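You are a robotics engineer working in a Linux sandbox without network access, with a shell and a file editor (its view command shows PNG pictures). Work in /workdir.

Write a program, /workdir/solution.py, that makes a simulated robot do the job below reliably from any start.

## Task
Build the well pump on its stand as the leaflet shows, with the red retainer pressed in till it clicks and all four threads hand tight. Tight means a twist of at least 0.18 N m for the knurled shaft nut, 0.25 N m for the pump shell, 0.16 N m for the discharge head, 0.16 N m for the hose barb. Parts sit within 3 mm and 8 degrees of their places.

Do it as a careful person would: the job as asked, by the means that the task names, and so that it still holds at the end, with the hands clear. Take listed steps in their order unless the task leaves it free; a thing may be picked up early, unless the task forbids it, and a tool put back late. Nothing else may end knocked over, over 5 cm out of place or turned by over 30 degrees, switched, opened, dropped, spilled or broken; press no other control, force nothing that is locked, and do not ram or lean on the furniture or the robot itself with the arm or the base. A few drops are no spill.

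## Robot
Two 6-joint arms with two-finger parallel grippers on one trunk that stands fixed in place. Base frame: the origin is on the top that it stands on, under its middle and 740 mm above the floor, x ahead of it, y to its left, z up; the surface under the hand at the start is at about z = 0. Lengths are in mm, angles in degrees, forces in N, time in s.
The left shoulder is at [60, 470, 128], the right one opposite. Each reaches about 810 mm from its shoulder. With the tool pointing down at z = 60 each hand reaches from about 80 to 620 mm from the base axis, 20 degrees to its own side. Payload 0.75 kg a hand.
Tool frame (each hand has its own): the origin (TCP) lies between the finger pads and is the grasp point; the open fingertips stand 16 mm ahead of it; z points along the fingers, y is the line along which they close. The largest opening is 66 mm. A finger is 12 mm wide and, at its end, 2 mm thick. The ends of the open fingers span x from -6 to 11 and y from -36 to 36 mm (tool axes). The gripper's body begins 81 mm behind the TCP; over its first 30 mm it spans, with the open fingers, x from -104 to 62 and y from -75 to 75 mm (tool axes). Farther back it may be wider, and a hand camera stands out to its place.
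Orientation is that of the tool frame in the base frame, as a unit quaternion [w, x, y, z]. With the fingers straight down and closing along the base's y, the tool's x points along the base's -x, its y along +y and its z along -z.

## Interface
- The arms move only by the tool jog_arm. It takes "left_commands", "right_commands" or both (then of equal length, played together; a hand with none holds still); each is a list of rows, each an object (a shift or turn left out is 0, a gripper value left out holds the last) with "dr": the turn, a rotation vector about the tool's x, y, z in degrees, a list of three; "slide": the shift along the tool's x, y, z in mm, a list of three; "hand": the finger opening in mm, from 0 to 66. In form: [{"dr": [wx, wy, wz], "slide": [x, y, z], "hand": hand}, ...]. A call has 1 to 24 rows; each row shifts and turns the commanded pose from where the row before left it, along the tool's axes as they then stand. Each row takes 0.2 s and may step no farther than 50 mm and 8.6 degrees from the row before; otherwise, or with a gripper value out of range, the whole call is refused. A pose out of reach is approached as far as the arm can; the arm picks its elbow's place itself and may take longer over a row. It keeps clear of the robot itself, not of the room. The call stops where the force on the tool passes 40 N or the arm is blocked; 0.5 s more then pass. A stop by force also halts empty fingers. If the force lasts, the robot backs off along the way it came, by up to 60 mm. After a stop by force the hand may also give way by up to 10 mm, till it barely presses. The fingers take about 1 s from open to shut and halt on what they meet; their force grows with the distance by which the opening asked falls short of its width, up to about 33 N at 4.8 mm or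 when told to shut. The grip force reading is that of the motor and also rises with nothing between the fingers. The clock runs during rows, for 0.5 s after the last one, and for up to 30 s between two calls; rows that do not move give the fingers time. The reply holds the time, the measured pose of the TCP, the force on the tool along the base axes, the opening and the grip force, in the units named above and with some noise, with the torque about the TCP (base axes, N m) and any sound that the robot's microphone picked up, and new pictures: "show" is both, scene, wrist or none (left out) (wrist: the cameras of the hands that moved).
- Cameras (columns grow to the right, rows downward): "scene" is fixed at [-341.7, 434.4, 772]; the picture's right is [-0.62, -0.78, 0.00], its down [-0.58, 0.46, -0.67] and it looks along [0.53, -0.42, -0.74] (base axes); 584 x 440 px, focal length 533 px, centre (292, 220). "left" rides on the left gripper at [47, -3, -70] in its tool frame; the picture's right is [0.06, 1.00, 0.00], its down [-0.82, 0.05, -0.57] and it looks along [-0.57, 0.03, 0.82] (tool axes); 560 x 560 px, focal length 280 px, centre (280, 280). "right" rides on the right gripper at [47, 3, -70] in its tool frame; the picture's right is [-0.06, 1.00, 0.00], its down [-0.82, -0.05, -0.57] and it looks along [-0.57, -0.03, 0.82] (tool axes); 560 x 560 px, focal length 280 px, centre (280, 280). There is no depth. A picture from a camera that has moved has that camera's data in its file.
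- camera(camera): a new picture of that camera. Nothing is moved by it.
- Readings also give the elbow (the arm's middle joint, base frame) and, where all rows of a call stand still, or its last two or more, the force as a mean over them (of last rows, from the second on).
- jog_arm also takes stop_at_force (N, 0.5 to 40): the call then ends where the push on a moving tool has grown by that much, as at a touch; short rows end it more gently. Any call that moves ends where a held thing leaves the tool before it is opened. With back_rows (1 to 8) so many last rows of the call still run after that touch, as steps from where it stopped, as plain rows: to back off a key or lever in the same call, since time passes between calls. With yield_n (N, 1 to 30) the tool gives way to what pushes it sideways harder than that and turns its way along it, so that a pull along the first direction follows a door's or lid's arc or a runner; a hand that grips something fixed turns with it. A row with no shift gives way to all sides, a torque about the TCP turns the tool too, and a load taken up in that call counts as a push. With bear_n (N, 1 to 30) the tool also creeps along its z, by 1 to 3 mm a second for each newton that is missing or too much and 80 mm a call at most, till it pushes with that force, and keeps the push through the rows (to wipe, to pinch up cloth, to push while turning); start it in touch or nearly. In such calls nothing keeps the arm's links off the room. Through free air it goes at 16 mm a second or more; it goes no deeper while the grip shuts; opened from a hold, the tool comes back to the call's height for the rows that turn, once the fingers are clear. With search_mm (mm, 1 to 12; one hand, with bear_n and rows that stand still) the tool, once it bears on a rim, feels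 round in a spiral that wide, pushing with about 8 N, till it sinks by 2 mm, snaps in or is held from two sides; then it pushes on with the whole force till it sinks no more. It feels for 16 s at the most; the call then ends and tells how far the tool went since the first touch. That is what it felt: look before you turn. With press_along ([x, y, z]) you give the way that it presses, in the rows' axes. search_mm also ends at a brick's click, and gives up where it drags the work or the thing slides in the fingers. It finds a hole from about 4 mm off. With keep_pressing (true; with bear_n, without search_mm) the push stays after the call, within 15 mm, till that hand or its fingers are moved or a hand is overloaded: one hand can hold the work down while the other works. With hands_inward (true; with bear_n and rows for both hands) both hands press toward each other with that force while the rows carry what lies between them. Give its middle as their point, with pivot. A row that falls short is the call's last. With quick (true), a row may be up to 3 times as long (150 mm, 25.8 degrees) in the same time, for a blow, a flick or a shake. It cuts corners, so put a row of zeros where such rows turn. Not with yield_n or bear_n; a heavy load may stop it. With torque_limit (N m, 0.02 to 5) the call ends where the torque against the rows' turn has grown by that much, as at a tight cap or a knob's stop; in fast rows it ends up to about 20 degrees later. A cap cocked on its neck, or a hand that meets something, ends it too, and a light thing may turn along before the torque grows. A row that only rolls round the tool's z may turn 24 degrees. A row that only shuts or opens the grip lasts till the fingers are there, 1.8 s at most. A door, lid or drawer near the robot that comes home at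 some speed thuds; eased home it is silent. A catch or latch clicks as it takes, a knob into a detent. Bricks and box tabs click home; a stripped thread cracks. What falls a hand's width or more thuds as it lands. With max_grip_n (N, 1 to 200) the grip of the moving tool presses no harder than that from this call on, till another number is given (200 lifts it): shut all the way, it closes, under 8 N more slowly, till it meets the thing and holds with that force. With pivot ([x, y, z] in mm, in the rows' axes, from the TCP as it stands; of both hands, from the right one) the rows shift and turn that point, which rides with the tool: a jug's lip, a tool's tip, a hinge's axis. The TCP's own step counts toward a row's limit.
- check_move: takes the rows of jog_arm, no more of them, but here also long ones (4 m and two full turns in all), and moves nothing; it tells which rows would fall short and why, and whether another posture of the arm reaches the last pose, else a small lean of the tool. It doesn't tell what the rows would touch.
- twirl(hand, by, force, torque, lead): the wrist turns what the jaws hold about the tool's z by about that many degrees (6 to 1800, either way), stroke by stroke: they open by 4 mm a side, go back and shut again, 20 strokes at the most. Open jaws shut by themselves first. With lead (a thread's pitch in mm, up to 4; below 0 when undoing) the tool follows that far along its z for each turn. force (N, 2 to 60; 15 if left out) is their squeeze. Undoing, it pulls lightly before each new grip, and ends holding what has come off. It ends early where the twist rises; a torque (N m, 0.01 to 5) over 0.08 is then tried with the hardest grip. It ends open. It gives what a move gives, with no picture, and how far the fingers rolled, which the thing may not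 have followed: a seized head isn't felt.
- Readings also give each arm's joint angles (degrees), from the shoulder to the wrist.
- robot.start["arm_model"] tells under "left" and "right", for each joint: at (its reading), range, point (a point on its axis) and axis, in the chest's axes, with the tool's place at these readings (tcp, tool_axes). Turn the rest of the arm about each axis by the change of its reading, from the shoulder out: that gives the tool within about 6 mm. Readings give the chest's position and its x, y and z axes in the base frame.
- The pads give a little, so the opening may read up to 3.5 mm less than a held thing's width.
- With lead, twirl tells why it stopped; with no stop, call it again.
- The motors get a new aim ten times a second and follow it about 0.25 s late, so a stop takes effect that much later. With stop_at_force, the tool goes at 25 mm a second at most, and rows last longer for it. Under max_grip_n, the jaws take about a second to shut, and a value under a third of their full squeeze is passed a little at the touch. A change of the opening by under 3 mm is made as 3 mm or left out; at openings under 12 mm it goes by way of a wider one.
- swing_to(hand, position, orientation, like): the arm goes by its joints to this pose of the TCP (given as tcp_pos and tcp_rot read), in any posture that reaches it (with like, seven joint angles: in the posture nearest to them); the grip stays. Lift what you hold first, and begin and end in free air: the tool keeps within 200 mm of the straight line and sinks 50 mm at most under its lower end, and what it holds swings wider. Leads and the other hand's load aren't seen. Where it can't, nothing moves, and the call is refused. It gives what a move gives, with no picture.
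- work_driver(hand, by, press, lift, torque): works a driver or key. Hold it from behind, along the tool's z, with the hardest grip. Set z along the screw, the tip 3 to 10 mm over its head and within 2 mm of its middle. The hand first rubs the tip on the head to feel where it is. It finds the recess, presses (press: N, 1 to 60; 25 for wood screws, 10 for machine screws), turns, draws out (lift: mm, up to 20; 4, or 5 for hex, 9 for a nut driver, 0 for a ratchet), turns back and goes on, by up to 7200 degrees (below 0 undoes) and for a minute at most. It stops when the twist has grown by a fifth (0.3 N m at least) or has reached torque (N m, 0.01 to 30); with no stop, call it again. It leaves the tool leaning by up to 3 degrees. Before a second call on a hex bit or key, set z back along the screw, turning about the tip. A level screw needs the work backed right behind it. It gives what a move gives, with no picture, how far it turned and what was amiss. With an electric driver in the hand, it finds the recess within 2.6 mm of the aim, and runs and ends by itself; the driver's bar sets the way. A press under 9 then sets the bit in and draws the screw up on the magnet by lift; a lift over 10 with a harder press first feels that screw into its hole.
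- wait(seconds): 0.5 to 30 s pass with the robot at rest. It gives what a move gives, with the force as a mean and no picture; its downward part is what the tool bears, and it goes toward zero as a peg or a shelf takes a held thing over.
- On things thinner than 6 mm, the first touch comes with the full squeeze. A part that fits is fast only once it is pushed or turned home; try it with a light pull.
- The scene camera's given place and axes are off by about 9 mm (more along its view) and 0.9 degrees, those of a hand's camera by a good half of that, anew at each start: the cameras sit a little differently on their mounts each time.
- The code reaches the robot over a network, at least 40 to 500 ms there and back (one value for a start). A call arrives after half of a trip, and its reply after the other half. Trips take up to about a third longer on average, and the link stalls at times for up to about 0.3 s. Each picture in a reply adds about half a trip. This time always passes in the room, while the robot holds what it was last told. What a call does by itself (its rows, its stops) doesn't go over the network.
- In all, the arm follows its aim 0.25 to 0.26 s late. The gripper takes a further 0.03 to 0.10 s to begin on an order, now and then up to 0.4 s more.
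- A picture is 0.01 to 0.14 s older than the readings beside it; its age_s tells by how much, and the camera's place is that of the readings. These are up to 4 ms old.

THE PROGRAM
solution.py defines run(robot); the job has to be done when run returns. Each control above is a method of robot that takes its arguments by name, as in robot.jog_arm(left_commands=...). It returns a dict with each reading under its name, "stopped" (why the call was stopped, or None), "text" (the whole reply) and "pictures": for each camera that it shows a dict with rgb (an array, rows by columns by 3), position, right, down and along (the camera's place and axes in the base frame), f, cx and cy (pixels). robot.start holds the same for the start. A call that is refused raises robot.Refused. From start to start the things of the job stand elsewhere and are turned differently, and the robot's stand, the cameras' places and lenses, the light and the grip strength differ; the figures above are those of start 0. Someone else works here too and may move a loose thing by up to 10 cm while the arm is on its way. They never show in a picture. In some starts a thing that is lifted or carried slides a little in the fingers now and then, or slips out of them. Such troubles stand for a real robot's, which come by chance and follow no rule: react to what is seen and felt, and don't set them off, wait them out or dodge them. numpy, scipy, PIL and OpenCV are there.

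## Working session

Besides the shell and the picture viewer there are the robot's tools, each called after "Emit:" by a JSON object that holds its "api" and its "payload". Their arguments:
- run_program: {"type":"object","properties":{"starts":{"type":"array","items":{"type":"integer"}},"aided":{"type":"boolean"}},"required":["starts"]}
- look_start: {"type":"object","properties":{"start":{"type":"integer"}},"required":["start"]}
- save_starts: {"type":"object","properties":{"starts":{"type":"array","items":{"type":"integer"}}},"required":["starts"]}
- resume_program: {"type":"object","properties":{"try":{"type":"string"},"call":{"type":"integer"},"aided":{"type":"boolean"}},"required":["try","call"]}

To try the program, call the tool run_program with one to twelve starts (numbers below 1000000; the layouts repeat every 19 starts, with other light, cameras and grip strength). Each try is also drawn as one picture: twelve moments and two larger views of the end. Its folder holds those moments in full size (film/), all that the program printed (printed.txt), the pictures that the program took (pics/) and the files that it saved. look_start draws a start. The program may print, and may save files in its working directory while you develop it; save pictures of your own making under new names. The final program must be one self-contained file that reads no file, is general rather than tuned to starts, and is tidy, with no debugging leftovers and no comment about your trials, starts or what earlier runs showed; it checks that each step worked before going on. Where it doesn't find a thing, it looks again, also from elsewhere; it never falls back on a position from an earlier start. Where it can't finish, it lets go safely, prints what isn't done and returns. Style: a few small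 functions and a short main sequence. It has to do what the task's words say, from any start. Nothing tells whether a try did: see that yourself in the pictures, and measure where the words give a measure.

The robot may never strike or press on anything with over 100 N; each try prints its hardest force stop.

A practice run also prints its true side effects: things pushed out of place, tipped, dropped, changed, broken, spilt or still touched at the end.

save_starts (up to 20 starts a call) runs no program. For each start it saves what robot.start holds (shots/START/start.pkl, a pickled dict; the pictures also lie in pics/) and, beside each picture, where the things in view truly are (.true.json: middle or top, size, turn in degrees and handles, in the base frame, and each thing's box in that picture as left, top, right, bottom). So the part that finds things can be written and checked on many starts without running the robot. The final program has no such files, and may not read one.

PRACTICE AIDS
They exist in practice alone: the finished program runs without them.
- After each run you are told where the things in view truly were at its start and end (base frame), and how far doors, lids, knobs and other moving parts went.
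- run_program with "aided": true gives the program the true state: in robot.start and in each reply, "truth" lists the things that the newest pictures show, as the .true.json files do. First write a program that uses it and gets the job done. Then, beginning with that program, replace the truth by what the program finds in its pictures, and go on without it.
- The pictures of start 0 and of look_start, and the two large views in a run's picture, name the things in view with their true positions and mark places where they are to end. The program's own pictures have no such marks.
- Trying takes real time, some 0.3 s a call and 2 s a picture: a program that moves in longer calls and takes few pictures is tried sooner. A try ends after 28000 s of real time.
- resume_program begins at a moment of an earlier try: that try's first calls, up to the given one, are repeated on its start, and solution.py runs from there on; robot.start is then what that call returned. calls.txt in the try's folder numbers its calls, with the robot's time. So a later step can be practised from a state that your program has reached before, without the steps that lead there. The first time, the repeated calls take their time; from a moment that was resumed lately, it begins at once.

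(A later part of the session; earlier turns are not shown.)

```bash
cd /workdir && ls && ls runs && wc -l src/*.py
```

```text
ba.py
base0.py
build.py
cal.py
dev0.py
dump.py
dv.py
e1.py
e2.py
e3.py
e4.py
e5.py
fit.py
fr.py
fr2.py
g2.py
g3.py
g4.py
geo.py
jt.py
jt2.py
kin.py
lib.py
mont.py
pics
runs
sfm.py
shots
solution.py
src
start0
t1.py
t2.py
t3.py
t4.py
t5.py
t6.py
tmp
tomo.py
002_start0
003_start0
004_start0
004_start15
005_start0
006_start0
006_start1
006_start11
006_start12
006_start14
006_start18
006_start4
006_start6
007_start0
007_start6
008_start0
009_start0
009_start2
010_start0
011_start0
012_start0
013_start0
014_start0
015_start0
   80 src/a_head.py
  155 src/b_arm.py
  179 src/c_view.py
   86 src/d_calib.py
   63 src/e_parts.py
   98 src/f_find.py
   81 src/g_plan.py
   80 src/h_bench.py
  151 src/i_hand.py
   52 src/z_dev.py
 1025 total
```

```bash
cd /workdir && cat src/a_head.py src/b_arm.py
```

```text
"""Builds the well pump on its stand.

Each arm first calibrates itself from its own pictures. Every part is then found and measured by fitting its
outline to the hand camera's pictures, picked, measured again in the fingers, and brought onto the pump's axis.
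Lengths are in mm, angles in degrees; a pose is a 4 x 4 matrix in the base frame.
"""
import cv2
import numpy as np
from scipy.spatial.transform import Rotation

X, Y, Z = np.eye(3)


class Trouble(Exception):
    """A step did not work."""


# ---------------------------------------------------------------- poses

def turn(vector):
    """The pose that turns by a rotation vector."""
    T = np.eye(4)
    T[:3, :3] = cv2.Rodrigues(np.radians(np.asarray(vector, float)))[0]
    return T


def shift(vector):
    T = np.eye(4)
    T[:3, 3] = vector
    return T


def pose(position, axes):
    T = shift(position)
    T[:3, :3] = Rotation.from_matrix(axes).as_matrix()
    return T


def inverse(T):
    return np.linalg.inv(T)


def apply(T, points):
    return np.asarray(points, float) @ T[:3, :3].T + T[:3, 3]


def turn_of(T):
    return Rotation.from_matrix(T[:3, :3]).as_rotvec(degrees=True)


def gap(A, B):
    """The shift and the turn, along the base axes, that lead from pose A to pose B."""
    return np.r_[B[:3, 3] - A[:3, 3], turn_of(B @ inverse(A))]


def nudged(T, step):
    """T shifted and turned about its own origin, along the base axes."""
    return shift(T[:3, 3] + step[:3]) @ turn(step[3:]) @ shift(-T[:3, 3]) @ T


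def tool(position, yaw, pitch=0.0):
    """The tool pointing down, its camera facing the way of yaw, the fingers swung that way by pitch."""
    return shift(position) @ turn(Z * yaw) @ turn(Y * (180 - pitch))


def wrap(angle, period=360.0):
    return (angle + period / 2) % period - period / 2


def length(vector):
    return np.linalg.norm(vector, axis=-1)


def tilt_of(T):
    return np.degrees(np.arccos(np.clip(T[2, 2], -1, 1)))


def yaw_of(vector):
    return np.degrees(np.arctan2(vector[1], vector[0]))


# ---------------------------------------------------------------- arms

STICTION = np.array([0.28, 0.45, 0.5, 0.16, 0.16, 0.3])   # how far each joint trails its command
FULL_OPEN = 66.0


class Arm:
    """One arm. Its true joint angles are the read ones plus offsets that calibrate() finds."""

    def __init__(self, robot, side):
        self.robot, self.side = robot, side
        self.sign = 1 if side == 'left' else -1
        model = robot.start['arm_model'][side]
        points = np.array(model['point'] + [model['tcp']]) + robot.start['chest position'][2] * Z
        self.shoulder = points[1]
        self.links = length(np.diff(points[[1, 3, 5, 7]], axis=0))
        self.offsets, self.mount_error = np.zeros(6), np.eye(4)
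        self.lag = np.zeros(6)
        self.load = None    # the part in the fingers, its pose in the tool frame
        self.read(robot.start)
        self.command = self.angles - self.sag(self.angles)

    def chain(self, angles):
        """The poses of the elbow, the wrist and the tool."""
        upper, fore, hand = (shift(Z * link) for link in self.links)
        elbow = shift(self.shoulder) @ turn(Z * angles[0]) @ turn(Y * angles[1]) @ upper
        wrist = elbow @ turn(Y * angles[2]) @ fore
        return elbow, wrist, wrist @ turn(Z * angles[3]) @ turn(Y * angles[4]) @ turn(Z * angles[5]) @ hand

    def forward(self, angles):
        return self.chain(angles)[2]

    def solve(self, T):
        """The joint angles for a tool pose, elbow up; beyond reach the arm is stretched."""
        upper, fore, hand = self.links
        wrist = T[:3, 3] - hand * T[:3, 2] - self.shoulder
        span = min(length(wrist), upper + fore - 0.01)
        bend = np.arccos((span ** 2 - upper ** 2 - fore ** 2) / (2 * upper * fore))
        lean = np.arctan2(length(wrist[:2]), wrist[2]) - np.arctan2(fore * np.sin(bend), upper + fore * np.cos(bend))
        arm = np.r_[yaw_of(wrist), np.degrees([lean, bend])]
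        R = (turn(Z * arm[0]) @ turn(Y * (arm[1] + arm[2]))).T @ T
        return np.r_[arm, yaw_of(R[:, 2]), tilt_of(R), yaw_of([-R[2, 0], R[2, 1]])]

    @staticmethod
    def sag(angles):
        """How far the shoulder and the elbow give way under the arm's weight."""
        upper, fore = np.sin(np.radians([angles[1], angles[1] + angles[2]]))
        return np.array([0, 0.75 * upper + 0.55 * fore, 0.65 * fore, 0, 0, 0])

    def read(self, reply):
        w, x, y, z = reply[self.side + '_tcp_rot']
        read = pose(reply[self.side + '_tcp_pos'], Rotation.from_quat([x, y, z, w]).as_matrix())
        self.angles = self.solve(read)
        self.width = reply[self.side + '_width']
        self.reply = reply

    @property
    def posture(self):
        return self.angles + self.offsets

    @property
    def pose(self):
        return self.forward(self.posture)

    def rows(self, path):
        """The rows for a path of true joint angles, each joint led ahead by what it trails."""
        rows, last = [], self.posture
        for angles in path:
            moving = abs(angles - last) > 0.04
            self.lag = np.where(moving, STICTION * np.sign(angles - last), self.lag)
            last = np.where(moving, angles, last)
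            command = np.where(moving, angles - self.offsets - self.sag(angles - self.offsets) + self.lag, self.command)
            move = inverse(self.forward(self.command)) @ self.forward(command)
            rows.append({'slide': move[:3, 3].round(3).tolist(), 'dr': turn_of(move).round(4).tolist()})
            self.command = command
        return rows

    def jog(self, rows, touching=False, look=False, **options):
        """Plays rows. Returns False if they were cut short."""
        before = self.angles
        for first in range(0, len(rows), 24):
            show = 'wrist' if look and first + 24 >= len(rows) else 'none'
            reply = self.robot.jog_arm(**{self.side + '_commands': rows[first:first + 24]}, show=show, **options)
            self.read(reply)
            if reply['stopped'] or 'out of reach' in reply['text']:
                dbg('CUT', self.side, [l for l in reply['text'].split('\n') if 'stopped' in l or 'reach' in l])  #DBG
                self.command, self.lag = self.angles, np.zeros(6)
                return False
        if not touching:
            slid = (self.angles - before) * np.sign(self.lag) > 0.15
            self.command = np.where(slid | (abs(self.angles - before) > 2),
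                                    self.angles - self.sag(self.angles) + self.lag, self.command)
        return True

    def line(self, *poses, step=30.0):
        """Joint angles along straight lines through the poses."""
        path = []
        for start, end in zip((self.pose,) + poses, poses):
            way = gap(start, end)
            count = int(np.ceil(max(length(way[:3]) / step, length(way[3:]) / 6, 0.01)))
            path += [self.solve(nudged(start, way * (k + 1) / count)) for k in range(count)]
        return path

    def sweep(self, end, start=None, fine=1):
        """Joint angles on the direct way to other joint angles."""
        start = self.posture if start is None else start
        probes = [self.forward(angles) for angles in np.linspace(start, end, 9)]
        steps = np.array([gap(a, b) for a, b in zip(probes, probes[1:])])
        count = int(np.ceil(8 * fine * max(length(steps[:, :3]).max() / 38, length(steps[:, 3:]).max() / 7, 0.01)))
        return list(np.linspace(start, end, count + 1)[1:])

    def follow(self, path, hand=None, rest=1, **options):
        rows = self.rows(path) + [{'slide': [0, 0, 0]}] * rest
        if hand is not None:
            rows[0] = dict(rows[0], hand=float(hand))
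        return self.jog(rows, **options)

    def go(self, *poses, step=30.0, **options):
        return self.follow(self.line(*poses, step=step), **options)

    def swing(self, T, **options):
        return self.follow(self.sweep(self.solve(T)), **options)

    def trim(self, T, point=(0, 0, 0), tolerance=0.9, tries=4):
        """Brings a point of the tool to where it is at T. The wrist makes up for steps too small for the stiff joints."""
        for _ in range(tries):
            error = apply(T, point) - apply(self.pose, point)
            dbg('trim', error, gap(self.pose, T)[3:])  #DBG
            if length(error * (1, 1, 0.4)) < tolerance:
                return
            self.follow([self.compromise(T, point)])

    def compromise(self, T, point):
        goal = self.solve(T)
        angles = np.where(abs(goal - self.posture) < [0.3, 0.3, 0.3, 0, 0, 0], self.posture, goal)

        def miss(angles):
            there = self.forward(angles)
            return np.r_[(apply(T, point) - apply(there, point)) * (1, 1, 0.3), gap(there, T)[3:] * 0.4]

        J = np.array([miss(angles) - miss(angles + d) for d in np.eye(6)[3:]]).T
        return angles + np.r_[0, 0, 0, np.linalg.lstsq(J, miss(angles), rcond=None)[0]]

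    def grip(self, opening, **options):
        return self.jog([{'hand': float(opening)}, {'slide': [0, 0, 0]}], **options)

    def shot(self):
        """The joint angles, the opening and the hand camera's picture of this moment."""
        if self.side not in self.reply.get('pictures', {}):
            self.reply = dict(self.reply, pictures=self.robot.camera(camera=self.side)['pictures'])
        return self.angles, self.width, self.reply['pictures'][self.side]

    def look(self):
        return View(self, *self.shot())
```

```bash
cd /workdir && cat src/c_view.py src/d_calib.py src/e_parts.py
```

```text
# ---------------------------------------------------------------- seeing

FAINT = 0.03    # the change of log colour per pixel at an edge that just counts


def camera_of(picture):
    return pose(picture['position'], np.array([picture['right'], picture['down'], picture['along']]).T)


def finger_corners(width, side):
    """The corners of one finger in the tool frame."""
    return np.array([[3 + along * (5 + 0.3 * back), side * (width / 2 + 0.08 * back + out * 0.2 * back), 15.5 - back]
                     for back in (0, 72) for along in (-1, 1) for out in (0, 1)])


class View:
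    """A hand camera's picture with the camera's true pose."""

    def __init__(self, arm, angles, width, picture):
        self.tool = arm.forward(angles + arm.offsets)
        self.camera = self.tool @ arm.mount_error @ inverse(arm.forward(angles)) @ camera_of(picture)
        self.eye, self.f = self.camera[:3, 3], picture['f']
        self.centre = np.array([picture['cx'], picture['cy']]) - 0.5
        self.rgb = picture['rgb']  #DBG
        red, green, blue = np.log(cv2.GaussianBlur(picture['rgb'].astype(np.float32), (0, 0), 0.7) + 40).transpose(2, 0, 1)
        self.colour = np.dstack([(red + green + blue) / 3, 2 * (red - green), 2 * (green - blue)])
        right, down = (cv2.Sobel(self.colour, -1, *order, ksize=1, scale=0.5) for order in ((1, 0), (0, 1)))
        doubled = np.dstack([(right ** 2 - down ** 2).sum(2), 2 * (right * down).sum(2)])
        strength = np.sqrt(length(doubled))[..., None] + 1e-6
        self.edges = doubled / strength     # as long as the edge is strong, at twice the angle of its normal
        self.soft_edges = cv2.GaussianBlur(self.edges / (strength + FAINT), (0, 0), 1.2)
        self.clear = np.pad(np.ones(np.subtract(red.shape, 8), np.float32), 4)
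        for side in (-1, 1):
            self.cover(apply(self.tool, finger_corners(width, side)))

    def cover(self, points):
        """Leaves out what lies behind a thing with these corners."""
        hull = cv2.convexHull(self.project(points).round().astype(np.int32))
        cv2.fillConvexPoly(self.clear, hull, 0)
        cv2.polylines(self.clear, [hull], True, 0, 7)

    def project(self, points):
        local = (points - self.eye) @ self.camera[:3, :3]
        return local[..., :2] / np.maximum(local[..., 2:], 1) * self.f + self.centre


def sample(image, pixels, kind=cv2.INTER_LINEAR):
    flat = np.clip(pixels, -9, 9999).astype(np.float32).reshape(-1, pixels.shape[-2], 2)
    return cv2.remap(image, flat, None, kind).reshape(pixels.shape[:-1] + image.shape[2:])


def edge_across(edges, normals):
    """How strongly the picture changes along the normals, and not across them."""
    x, y = normals[..., 0], normals[..., 1]
    return edges[..., 0] * (x * x - y * y) + edges[..., 1] * (2 * x * y)


def circle(radius, height, count):
    angles = np.arange(count) * 2 * np.pi / count
    return np.c_[radius * np.cos(angles), radius * np.sin(angles), np.full(count, height)]


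def segments(starts, ends, count):
    """Points on straight edges, each with its edge's direction."""
    ways = np.asarray(ends, float) - starts
    shares = (np.arange(count) + 1)[:, None, None] / (count + 1)
    return np.c_[(starts + shares * ways).reshape(-1, 3), np.tile(ways / length(ways)[:, None], (count, 1))]


def polygon(corners, count):
    return segments(corners, np.roll(corners, -1, axis=0), count)


class Wire:
    """A shape of nothing but edges."""

    def __init__(self, marks):
        self.marks = marks

    def outline(self, eye):
        return self.marks[:, :3], self.marks[:, 3:]


class Shape:
    """A solid of revolution about z, from closed profiles of (radius, height), with straight edges if it has any.

    Cores hide what lies behind them, but show no edges of their own.
    """

    def __init__(self, profiles, edges=np.zeros((0, 6)), cores=()):
        self.profiles = [np.array(profile, float) for profile in profiles]
        corners = np.vstack(self.profiles)
        self.radius, self.height = corners.max(0)
        self.solid = np.zeros((int(4 * self.height) + 9, int(4 * self.radius) + 5), np.uint8)
        for profile in self.profiles + [np.array(core) for core in cores]:
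            cv2.fillPoly(self.solid, [(4 * profile + (0, 4)).round().astype(np.int32)], 1)
        self.hull = np.vstack([circle(self.solid[int(4 * z) + 4].nonzero()[0].max(initial=0) / 4, z, 14)
                               for z in np.linspace(corners[:, 1].min() + 0.5, self.height - 0.5, int(self.height / 7) + 3)])
        self.solid = cv2.erode(self.solid, np.ones((3, 3), np.uint8))
        rings = np.vstack([circle(r, z, int(14 + 1.6 * r)) for r, z in np.unique(corners, axis=0) if r > 0])
        self.marks = np.vstack([np.c_[rings, np.cross(Z, rings) / length(rings[:, :2])[:, None]], edges])
        self.walls = np.array([(a[0], z) for profile in self.profiles for a, b in zip(profile, profile[1:])
                               if a[0] == b[0] > 0 and b[1] > a[1] for z in np.arange(a[1] + 1.5, b[1] - 1, 2)])

    def outline(self, eye):
        """The points of the edges and the contour that an eye at this place sees, with their directions."""
        radius, height = self.walls.T
        half = np.arccos(np.minimum(radius / (length(eye[:2]) + 1e-9), 1))
        contour = [np.c_[radius * np.cos(a), radius * np.sin(a), height, np.tile(Z, (len(a), 1))][half > 0.1]
                   for a in (np.arctan2(eye[1], eye[0]) + half, np.arctan2(eye[1], eye[0]) - half)]
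        marks = np.vstack([self.marks] + contour)
        sight = (eye - marks[:, :3]) / length(eye - marks[:, :3])[:, None]
        probes = marks[:, None, :3] + sight[:, None] * np.geomspace(1, 2 * self.radius + self.height, 70)[:, None]
        hidden = sample(self.solid, 4 * np.stack([length(probes[..., :2]), probes[..., 2] + 1], -1)).any(1)
        return marks[~hidden, :3], marks[~hidden, 3:]


def sightings(shape, T, views):
    """For each view that shows the shape at T: its edge points from T's origin, and their normals in the picture."""
    for view in views:
        points, directions = shape.outline(apply(inverse(T), view.eye))
        points, directions = points @ T[:3, :3].T, directions @ T[:3, :3].T
        pixels = view.project(points + T[:3, 3])
        along = view.project(points + T[:3, 3] + 0.1 * directions) - pixels
        seen = sample(view.clear, pixels[None])[0] > 0.9
        if seen.sum() > 12:
            yield view, points[seen], (along[:, ::-1] * (1, -1) / (length(along)[:, None] + 1e-9))[seen]


def search(shape, T, views, spread, rounds=5, count=400):
    """The pose round about T at which the shape's edges lie best on those of the pictures."""
    chance = np.random.default_rng(0)
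    for stage in range(rounds):
        seen = list(sightings(shape, T, views))
        if not seen:
            break
        middle = np.vstack([points for _, points, _ in seen]).mean(0)
        steps = chance.uniform(-1, 1, (count // (1 + stage), 6)) * spread * 0.55 ** stage
        steps[0] = 0
        turns = Rotation.from_rotvec(steps[:, 3:], degrees=True).as_matrix()
        steps[:, :3] += middle - turns @ middle
        score = 0
        for view, points, normals in seen:
            some = slice(0, None, 1 + len(points) // 90)
            pixels = view.project(points[some] @ turns.transpose(0, 2, 1) + (T[:3, 3] + steps[:, :3])[:, None])
            score += edge_across(sample(view.soft_edges, pixels), normals[some]).sum(1) * some.step
        T = nudged(T, steps[score.argmax()])
    return T


def refine(shape, T, views, spread):
    """Draws the shape's edges onto the nearest ones of the pictures; spread tells how far T may be off.

    Returns the pose and the share of the edges that were found.
    """
    start, support = T, 0.0
    for reach in (3.0, 2.0, 1.5, 1.2, 1.0):
        offsets = np.linspace(-2, 2, 21) * reach
        normal = np.diag(np.maximum(spread, 1e-3) ** -2.0)
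        pull, found = -normal @ gap(start, T), []
        for view, points, normals in sightings(shape, T, views):
            pixels = view.project(points + T[:3, 3])
            probes = pixels[:, None] + offsets[:, None] * normals[:, None]
            edge = edge_across(sample(view.edges, probes, cv2.INTER_CUBIC), normals[:, None])
            peaks = np.pad((edge[:, 1:-1] >= edge[:, :-2]) & (edge[:, 1:-1] > edge[:, 2:]), ((0, 0), (1, 1)))
            rank = peaks * np.tanh(edge / FAINT) / (1 + (offsets / reach) ** 2) ** 2
            best = np.clip(rank.argmax(1), 1, 19)
            low, top, high = (edge[np.arange(len(best)), best + k] for k in (-1, 0, 1))
            miss = offsets[best] + 0.1 * reach * np.clip((high - low) / np.maximum(2 * top - low - high, 1e-6), -1, 1)
            weight = np.maximum(rank.max(1), 0) / (2 * reach) ** 2
            moves = np.concatenate([np.broadcast_to(np.eye(3)[:, None], (3, len(points), 3)),
                                    np.cross(np.eye(3)[:, None], points) * np.pi / 180])
            J = ((view.project(points + T[:3, 3] + 0.01 * moves) - pixels) * normals).sum(-1).T * 100
            normal, pull = normal + J.T @ (J * weight[:, None]), pull + J.T @ (weight * miss)
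            found.append(rank.max(1))
        if found:
            T, support = nudged(T, np.linalg.solve(normal, pull)), np.concatenate(found).mean()
    return T, support

# ---------------------------------------------------------------- calibration

def feature_matches(pictures):
    """Points seen twice: the two pictures' numbers and the two lines of sight in the camera's axes."""
    sift = cv2.SIFT_create(1500, contrastThreshold=0.02, enable_precise_upscale=True)
    found, matches = [], []
    for i, picture in enumerate(pictures):
        points, looks = sift.detectAndCompute(cv2.cvtColor(picture['rgb'], cv2.COLOR_RGB2GRAY), None)
        pixels = np.array([p.pt for p in points]) + 0.5 - (picture['cx'], picture['cy'])
        rays = np.c_[pixels / picture['f'], np.ones(len(points))]
        for j, (other_rays, other_looks) in enumerate(found):
            for best, second in cv2.BFMatcher().knnMatch(looks, other_looks, k=2):
                a, b = rays[best.queryIdx], other_rays[best.trainIdx]
                if best.distance < 0.7 * second.distance and length(a - b) > 0.015:
                    matches.append([i, j, *a, *b])
        found.append((rays, looks))
    matches = np.array(matches)
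    return matches[:, 0].astype(int), matches[:, 1].astype(int), matches[:, 2:5], matches[:, 5:]


def camera_shift(arm, shots):
    """How far the camera sits from its given place, by where it sees the open fingers."""
    angles, width, picture = shots[0]
    backdrop = np.percentile([shot[2]['rgb'] for shot in shots], 75, axis=0)
    view = View(arm, angles, width, dict(picture, rgb=backdrop))
    view.clear[:] = 1
    fingers = Wire(np.vstack([segments(c[[0, 0, 2]], [c[2], 0.6 * c[0] + 0.4 * c[4], 0.8 * c[2] + 0.1 * (c[6] + c[7])], 15)
                              for c in (finger_corners(FULL_OPEN, side) for side in (-1, 1))]))
    T = search(fingers, view.tool, [view], [20, 20, 20, 0, 0, 0], rounds=6, count=20000)
    T, support = refine(fingers, T, [view], [5, 5, 5, 0, 0, 0])
    dbg('fingers', support)  #DBG
    return (inverse(T) @ view.tool @ arm.mount_error)[:3, 3]


def calibrate(arm, shots, matches):
    """Finds the joint offsets and the camera's true mount under which matched lines of sight meet."""
    first, second, rays_a, rays_b = matches
    mounts = [inverse(arm.forward(angles)) @ camera_of(picture) for angles, _, picture in shots]

    def misses(values):
        error = nudged(np.eye(4), values[6:])
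        cameras = np.array([arm.forward(angles + values[:6]) @ error @ mount
                            for (angles, _, _), mount in zip(shots, mounts)])
        a = np.einsum('nij,nj->ni', cameras[first, :3, :3], rays_a)
        b = np.einsum('nij,nj->ni', cameras[second, :3, :3], rays_b)
        base = cameras[first, :3, 3] - cameras[second, :3, 3]
        line_a = np.einsum('nji,nj->ni', cameras[first, :3, :2], np.cross(base, b))
        line_b = np.einsum('nji,nj->ni', cameras[second, :3, :2], np.cross(base, a))
        return shots[0][2]['f'] * (np.cross(base, b) * a).sum(1) / np.hypot(length(line_a), length(line_b) + 1e-6)

    likely = np.r_[np.zeros(6), camera_shift(arm, shots), np.zeros(3)]
    spread = np.array([0.01, 0.4, 0.4, 2, 2, 2, 0.3, 0.3, 0.3, 0.5, 0.5, 0.5])
    pairs = first * len(shots) + second
    share = np.minimum(1, 40 / np.bincount(pairs)[pairs])
    values = likely.copy()
    for scale in np.geomspace(12, 0.7, 25):
        miss = misses(values)
        J = np.array([(misses(values + d) - miss) * 1e3 for d in np.eye(12) * 1e-3]).T
        weight = share / (2 * scale * (1 + (miss / scale) ** 2)) ** 2
        normal = J.T @ (J * weight[:, None]) + np.diag(spread ** -2.0)
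        values -= np.linalg.solve(normal, J.T @ (weight * miss) + (values - likely) / spread ** 2)
    arm.offsets, arm.mount_error = values[:6], nudged(np.eye(4), values[6:])
    dbg('calib', arm.side, values, len(miss), (abs(miss) < 1).sum(), np.median(abs(miss)[abs(miss) < 2]))  #DBG
    return (abs(miss) < 1).sum() > 150



def find_heading(arm, shots):
    """Finds the offset of the first joint, which only the trunk's foot can tell."""
    views = best_views([View(arm, *shot) for shot in shots], 40 * Z)
    T, support = refine(TRUNK, search(TRUNK, np.eye(4), views, [25, 3, 2, 0, 0, 0], count=1500), views, [2, 2, 2, 0, 0, 0])
    dbg('trunk', T[:3, 3], support)  #DBG
    arm.offsets[0] += yaw_of(-arm.shoulder) - yaw_of(T[:3, 3] - arm.shoulder)
    return support > 0.3


def triangulated(views, matches):
    """The places of the matched points."""
    first, second, *rays = matches
    cameras = np.array([view.camera for view in views])
    a, b = (np.einsum('nij,nj->ni', cameras[k, :3, :3], ray / length(ray)[:, None]) for k, ray in zip(matches, rays))
    base, across = cameras[second, :3, 3] - cameras[first, :3, 3], np.cross(a, b)
    depth = (np.cross(base, b) * across).sum(1) / length(across) ** 2
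    met = (abs((base * across).sum(1)) < 1.5 * length(across)) & (length(across) > 0.1) & (depth > 0)
    return (cameras[first, :3, 3] + depth[:, None] * a)[met]

# ---------------------------------------------------------------- the parts

def tube(bore, radius, top, foot=0):
    return [(bore, foot), (radius, foot), (radius, top), (bore, top)]


def hexagon(flats, height):
    return circle(flats / 3 ** 0.5, height, 6)


class Kind:
    """A kind of part: its shape, how it looks from above, and where it is gripped.

    top is a ring on its upper side (inner radius, outer radius, height), colour that ring's against the table's;
    waist is the diameter and the height at which the fingers take it.
    """

    def __init__(self, name, profiles, top, colour, waist):
        self.name, self.shape, self.top, self.colour, self.waist = name, Shape(profiles), top, colour, waist
        self.symmetry = 60 if name == 'impeller' else 10
        self.slide = 25

    def gates(self, seat, top):
        return {'impeller': [(184, 10), (156, 12)], 'diffuser': [(186 - 18.5, 10), (seat + 5.5, 9)], 'inlet screen': [(57.7, 14)],
                'bearing sleeve': [(186, 8)]}[self.name]


SCREEN = Kind('inlet screen', [tube(25, 28, 26)], (24, 29, 26), (0.25, -0.22, -0.35), (56, 18))
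IMPELLER = Kind('impeller', [tube(13, 20, 8), tube(6.4, 9.4, 20, 2)], (12, 20, 8), (0.3, -0.2, -0.23), (19, 15.5))
DIFFUSER = Kind('diffuser', [[(22, 0), (24.5, 0), (24.5, 20), (21.7, 20), (21.7, 22.7), (10, 22.7), (10, 18.5), (22, 18.5)]],
                (8, 24, 22), (-0.43, -0.24, -0.41), (49, 10))
SLEEVE = Kind('bearing sleeve', [tube(4.4, 9.3, 12)], (0, 9, 12), (-0.5, -0.22, -0.39), (19, 8))
NUT = Kind('shaft nut', [tube(4.3, 14, 12)], (4, 14, 12), (0.1, 0.0, 0.5), (28, 8))
SHELL = Kind('pump shell', [tube(25.3, 28, 156)], (24, 29, 156), (0.35, -0.27, -0.39), (56, 130))
HEAD = Kind('discharge head', [[(9, 0), (28, 0), (28, 28), (20, 28), (20, 42), (15.7, 42), (15.7, 24), (9, 24)]],
            (9, 28, 30), (-0.25, -0.52, -0.85), (56, 18))
POPPET = Kind('valve poppet', [[(0, 0), (7, 0), (7, 10), (14, 10), (14, 13), (6, 14), (6, 42), (0, 42)]],
              (0, 14, 13), (0.3, -0.23, -0.33), (12, 35))
RETAINER = Kind('retainer', [[(6.3, 0), (15.5, 0), (15.5, 5), (18, 5), (18, 15), (6.3, 15)]],
                (6, 18, 15), (0.0, 0.85, -0.3), (36, 11))
BARB = Kind('hose barb', [[(8.6, 0), (25, 0), (25, 24.5), (23.2, 27), (12, 27), (12, 58.5), (8.6, 58.5)]],
            (9, 25, 27), (-0.2, 0.16, 0.58), (50, 14))
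STAND = Kind('stand', [[(0, 10), (28.5, 10), (28.5, 18), (24.5, 18), (24.5, 55), (21.7, 55), (21.7, 57.7), (9.5, 57.7),
                        (9.5, 59), (0, 59)], tube(0, 4, 186, 158)], (30, 62, 10), (-0.17, -0.8, -0.44), None)
PLATE = np.array([[60, 60, 10], [-60, 60, 10], [-60, -60, 10], [60, -60, 10]])
SHAFT_TOP = 186
TRUNK = Shape([[(0, 0), (50.3, 0), (50.3, 46.5), (46, 51.5), (0, 51.5)]], cores=[tube(0, 38, 51.5, 40)])


class Part:
    def __init__(self, kind, pose):
        self.kind, self.pose = kind, pose

    def hull(self):
        return apply(self.pose, self.kind.shape.hull)


def pump_shape(built):
    """The stand with the parts (kind, height) on it. Its x axis points at the label and at a corner of the shaft."""
    profiles = STAND.shape.profiles + [profile + (0, z) for kind, z in built for profile in kind.shape.profiles]
    edges = np.vstack([polygon(PLATE, 40), segments(hexagon(11.8, 60), hexagon(11.8, 153), 25)])
    return Shape(profiles, edges, cores=[tube(0, 5.9, 158, 58)])
```

```bash
cd /workdir && cat src/f_find.py src/g_plan.py src/h_bench.py
```

```text
# ---------------------------------------------------------------- finding things

CELL = 2.0
TABLE = np.stack(np.meshgrid(np.arange(-110, 380, CELL), np.arange(-460, 460, CELL), 0.0, indexing='ij'), -1)[:, :, 0]
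FOUND = 0.42    # the share of its edges from which a thing counts as found


def colours_at(views, points):
    """Each view's colours at the points, and how much it counts there: most from above."""
    colours, weights = [], []
    for view in views:
        pixels, sight = view.project(points), view.eye - points
        colours.append(sample(view.colour, pixels))
        weights.append(sample(view.clear, pixels) * np.maximum(sight[..., 2] / length(sight) - 0.45, 0) ** 2)
    return np.array(colours), np.array(weights)


def table_colour(views):
    colours, weights = colours_at(views, TABLE[35:195:4, 50:-50:4])
    return np.median(colours[weights > 0.02], axis=0)


def likeness(colours, colour):
    """Above 0 where colours, taken against the table's, are nearer to this colour than to the table's."""
    scale = np.array([0.5, 1, 1])
    return np.clip((length(colours * scale) - 1.3 * length((colours - colour) * scale)) / length(colour * scale), -0.3, 1)


def likely_places(kind, views, table, taken, count):
    """The places on the table, outside the taken circles, that look most like a part of this kind."""
    inner, outer, height = kind.top
    colours, weights = colours_at(views, TABLE + Z * (height + 6))
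    like = (likeness(colours - table, kind.colour) * weights).sum(0) / (weights.sum(0) + 0.02)
    radius = length(np.dstack(np.mgrid[-45:46, -45:46])) * CELL
    ring, around = (radius >= inner) & (radius <= outer), (radius > outer + 6) & (radius < outer + 16)
    score = cv2.filter2D(like, -1, 1.3 * ring / ring.sum() - around / around.sum())
    for place, reach in taken:
        score[length(TABLE[..., :2] - place[:2]) < reach + 0.5 * outer] = -1
    for _ in range(count):
        place = TABLE.reshape(-1, 3)[score.argmax()]
        if score.max() > 0.25:
            yield place
        score[length(TABLE - place) < outer + 12] = -1


def best_views(views, point, count=5):
    """The views that show a point unhidden and from nearest."""
    shown = [view for view in views if sample(view.clear, view.project(point + circle(12, 0, 8))[None]).mean() > 0.7]
    return sorted(shown, key=lambda view: length(view.eye - point))[:count]


def locate(kind, T, views, play=6.0, lean=28.0):
    """Fits a part that stands or leans about at T. Returns its pose and the share of its edges that were found."""
    views = best_views(views, apply(T, Z * kind.top[2]))
    fits = []
    for tilt, count in ((0, 500), (lean, 3000)):
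        found = search(kind.shape, T, views, [play, play, 5, tilt, tilt, 0], count=count)
        fits.append(refine(kind.shape, found, views, [2, 2, 2, tilt / 4, tilt / 4, 0]))
    return max(fits, key=lambda fit: fit[1] + 0.03 * (tilt_of(fit[0]) < 0.1))


def turned_to_socket(T, views):
    """An impeller's pose, turned so that its x axis points at a corner of its hexagonal hole."""
    socket = Wire(polygon(hexagon(12.1, 20), 10))
    poses = [T @ turn(Z * angle) for angle in range(0, 60, 10)]
    return max((refine(socket, each, views, [0.3, 0.3, 0.1, 0.1, 0.1, 5]) for each in poses), key=lambda fit: fit[1])[0]


def locate_stand(shape, place, views):
    """Fits the stand about at a place. Returns its pose and the share of its edges that were found."""
    views = best_views(views, place + 40 * Z, 6)
    plate = Wire(polygon(PLATE, 30))
    poses = [search(plate, shift(place) @ turn(Z * yaw), views, [15, 15, 2, 0, 0, 15], count=3000) for yaw in (0, 30, 60)]
    T = max((refine(plate, each, views, [2, 2, 1, 0, 0, 2]) for each in poses), key=lambda fit: fit[1])[0]

    def lettering(side):
        colours, weights = colours_at(views, apply(side, np.mgrid[42:53, -28:29, 10:11][..., 0].T))
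        weights = weights * (colours[..., 1] < 0.15)    # not the brass
        white = (colours[..., :2].sum(-1) * weights).sum((1, 2)) / (weights.sum((1, 2)) + 1e-9)
        return np.percentile(white[weights.sum((1, 2)) > 0.2 * weights.sum((1, 2)).max()], 30)

    sides = [T @ turn(Z * angle) for angle in range(0, 360, 90)]
    dbg('label', np.array([lettering(side) for side in sides]))  #DBG
    return refine(shape, max(sides, key=lettering), views, [2, 2, 2, 0.5, 0.5, 1])


def leaflet_surface(points):
    """Points all over the leaflet, which is the plane behind the parts that holds most of the given points."""
    points = points[(abs(points - (420, 0, 205)) < (190, 400, 195)).all(1)]
    a, b, c = points[np.random.default_rng(0).integers(len(points), size=(3, 300))]
    normals = np.cross(b - a, c - a)
    near = abs(points @ normals.T - (a * normals).sum(1)) < 4 * length(normals)
    points = points[near[:, near.sum(0).argmax()]]
    plane = np.linalg.lstsq(np.c_[np.ones(len(points)), points[:, 1:]], points[:, 0], rcond=None)[0]
    low, high = np.percentile(points[:, 1], [0.5, 99.5])
    y, z = (grid.ravel() for grid in np.mgrid[low - 30:high + 30:22j, 0:280:15j])
    return np.c_[plane[0] + plane[1] * y + plane[2] * z, y, z]

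# ---------------------------------------------------------------- room to move

GRIPPER = np.array([[[-30, -80, -115], [30, 80, -76]], [[25, -14, -125], [62, 14, -68]],
                    [[-110, -32, -150], [-30, 32, -84]], [[-42, -45, -240], [42, 45, -115]]])    # boxes, tool frame
GRIPPER_CORNERS = np.array([[box[i, 0], box[j, 1], box[k, 2]] for box in GRIPPER for i, j, k in np.ndindex(2, 2, 2)])
PADS = np.array([3, 0, 11.0])    # where the fingers hold a thing, tool frame
WALL = 498    # the left elbow meets a wall beyond this y


def grip_on(kind, yaw, pitch):
    """The tool's pose in the frame of the part that it holds."""
    return tool(Z * kind.waist[1], yaw, pitch) @ shift(-PADS)


def slack(arm, angles):
    """How many degrees a posture is from a joint's end, the wrist's dead point, full stretch and the wall."""
    elbow = arm.chain(angles)[0]
    return min(168 - abs(angles[[0, 3, 5]]).max(), 75 - angles[1], angles[2] - 14, 158 - angles[2],
               angles[4] - 14, 120 - angles[4], (WALL - elbow[1, 3]) / 5)


def room(arm, angles, opening, points, load=None):
    """How far the arm and its load keep from the points and the table, beyond what each of its parts needs."""
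    elbow, wrist, T = arm.chain(angles)
    local = apply(inverse(T), points)
    local = local[length(local + 80 * Z) < 260]
    body = np.maximum(GRIPPER[:, 0] - local[:, None], local[:, None] - GRIPPER[:, 1]).max(2)
    back, aside = 15.5 - local[:, 2], abs(local[:, 1]) - opening / 2
    fingers = np.max([abs(local[:, 0] - 3) - 5 - 0.3 * back, -aside, aside - 2 - 0.42 * back, -back, back - 92], axis=0)
    forearm = apply(inverse(wrist), points)
    forearm[:, 2] -= np.clip(forearm[:, 2], -arm.links[1], 0)
    gaps = [body.min(initial=99) - 6, fingers.min(initial=99) - 2, length(forearm).min() - 48,
            apply(T, GRIPPER_CORNERS)[:, 2].min() - 16]
    if load:
        shape, held = load.kind.shape, apply(inverse(load.pose), local)
        gaps.append(np.max([length(held[:, :2]) - shape.radius, -held[:, 2], held[:, 2] - shape.height], axis=0).min(initial=99))
    return min(gaps)


def route(arm, goal, points):
    """A way from where the arm is to a posture, clear of the points: the direct one, or one by way of others."""
    start, chance = arm.posture, np.random.default_rng(0)
    tips = np.vstack([PADS + 5 * Z] + ([arm.load.hull()] if arm.load else []))

    def clear(angles):
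        return min(room(arm, angles, arm.width, points, arm.load), apply(arm.forward(angles), tips)[:, 2].min() - 8)

    ends = [(arm.forward(angles), clear(angles)) for angles in (start, goal)]
    least = min(slack(arm, start), slack(arm, goal), 0) - 0.5

    def passable(angles):
        away = [length(gap(end, arm.forward(angles))) for end, _ in ends]
        needed = min(22, *(there - 2 + 0.15 * far for (_, there), far in zip(ends, away)))
        return slack(arm, angles) >= least and clear(angles) >= needed

    for attempt in range(400):
        stops = [start]
        for share in np.sort(chance.uniform(0, 1, min(attempt, 1 + attempt % 2))):
            step = np.r_[chance.normal(0, 0.4, 2), chance.uniform(0, 1), 0, 0, 0] * min(40 + 4 * attempt, 260)
            between = start + share * (goal - start)
            stops.append(arm.solve(nudged(arm.forward(between), step)))
        legs = list(zip(stops, stops[1:] + [goal]))
        if all(passable(angles) for angles in stops[1:]):
            if all(passable(angles) for a, b in legs for angles in arm.sweep(b, a, fine=2)):
                dbg('route', attempt)  #DBG
                return [angles for a, b in legs for angles in arm.sweep(b, a) + [b]][:-1]
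    raise Trouble('no free way for the %s arm' % arm.side)


def awkwardness(arm, poses, opening, points, load=None):
    """What it costs to stand in each of these poses; infinite where the arm cannot."""
    cost = 0
    for T in poses:
        angles = arm.solve(T)
        free = slack(arm, angles)
        space = room(arm, angles, opening, points, load) if free > 0 else -1
        if space < 0:
            return np.inf
        cost = max(cost, 12 / (2 + space) + 20 / (3 + free) + (abs(angles[3]) + abs(angles[5])) / 200)
    return cost

# ---------------------------------------------------------------- the bench

# Views over the left half of the table (x, y, z, yaw, pitch); the right arm takes them mirrored.
TOUR = [(200, 240, 250, 0, -10), (60, 185, 240, 0, -10), (110, 180, 222, -60, 0), (130, 180, 222, -135, -5),
        (170, 130, 215, -115, 35), (190, 110, 215, -75, 20), (200, 120, 215, -35, 35), (220, 160, 215, 10, 10),
        (180, 70, 225, -75, 35), (170, 230, 240, -45, -15)]
KIT = {'left': [DIFFUSER] * 5 + [IMPELLER] * 5 + [NUT, SLEEVE], 'right': [HEAD, RETAINER, BARB, POPPET, SHELL, SCREEN]}


class Bench:
    """What is known of the table: the loose parts, the stand, what is built on it, and the fixed things."""

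    def __init__(self, robot):
        self.left, self.right = Arm(robot, 'left'), Arm(robot, 'right')
        self.parts, self.built, self.pump = [], [], pump_shape([])
        self.fixed = np.vstack([circle(r, z, 24) for r, z in ((50, 8), (50, 28), (50, 47), (45, 68), (33, 88), (33, 108))]
                               + [circle(24, z, 10) - X * 0.3 * (z - 110) for z in range(125, 480, 20)]
                               + [circle(r, z, 30) + arm.shoulder * (1, 1, 0) for arm in (self.left, self.right)
                                  for r, z in ((98, 15), (70, 45), (65, 75), (60, 110), (55, 145))])

    @property
    def top(self):
        return self.pump.height

    def add(self, kind, height):
        self.built.append((kind, height))
        self.pump = pump_shape(self.built)

    def obstacles(self, arm, without=None):
        """Points on everything that this arm has to keep clear of."""
        plate = np.mgrid[-60:61:20, -60:61:20, 10:11].reshape(3, -1).T
        return np.vstack([self.fixed, apply(arm.stand, np.vstack([self.pump.hull, plate]))]
                         + [part.hull() for part in self.parts if part is not without])

    def taken(self, arm):
        """The circles on the table where no further part can be."""
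        return ([(np.zeros(3), 52), (self.left.shoulder, 90), (self.right.shoulder, 90), (arm.stand[:3, 3], 30)]
                + [(apply(part.pose, Z * z), part.kind.shape.radius) for part in self.parts
                   for z in np.arange(10, part.kind.shape.height, 30)])

    def travel(self, arm, T, **options):
        return arm.follow(route(arm, arm.solve(T), self.obstacles(arm)), **options)

    def park(self, arm):
        self.travel(arm, tool([200, 260 * arm.sign, 250], -30 * arm.sign))


def find_parts(bench, arm, kinds, views):
    """Adds the parts of these kinds that the views show to the bench. Returns the kinds still missing."""
    missing = list(kinds)
    for kind in dict.fromkeys(kinds):
        for place in likely_places(kind, views, arm.table, bench.taken(arm), missing.count(kind) + 4):
            T, support = locate(kind, shift(place + 6 * Z), views)
            dbg('found' if support > FOUND else 'not', kind.name, T[:3, 3], tilt_of(T), support)  #DBG
            if support > FOUND:
                bench.parts.append(Part(kind, turned_to_socket(T, best_views(views, T[:3, 3])) if kind is IMPELLER else T))
                missing.remove(kind)
            if kind not in missing:
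                break
    return missing


def survey(bench, arm):
    """Looks over the arm's half of the table, calibrates the arm, and finds the stand and the parts there."""
    shots = []
    for x, y, z, yaw, pitch in TOUR:
        arm.swing(tool([x, y * arm.sign, z], yaw * arm.sign, pitch), rest=2, look=True)
        shots.append(arm.shot())
    matches = feature_matches([picture for _, _, picture in shots])
    if not (calibrate(arm, shots, matches) and find_heading(arm, shots)):
        raise Trouble('the %s arm could not be calibrated' % arm.side)
    keep('calib', arm.side, arm.offsets, arm.mount_error)  #DBG
    views = [View(arm, *shot) for shot in shots]
    arm.table = table_colour(views)
    place = next(likely_places(STAND, views, arm.table, [], 1))
    arm.stand, support = locate_stand(bench.pump, place, views)
    dbg('stand', arm.stand[:3, 3], yaw_of(arm.stand[:, 0]), support)  #DBG
    bench.fixed = np.vstack([bench.fixed, leaflet_surface(triangulated(views, matches))])
    return find_parts(bench, arm, KIT[arm.side], views)
```

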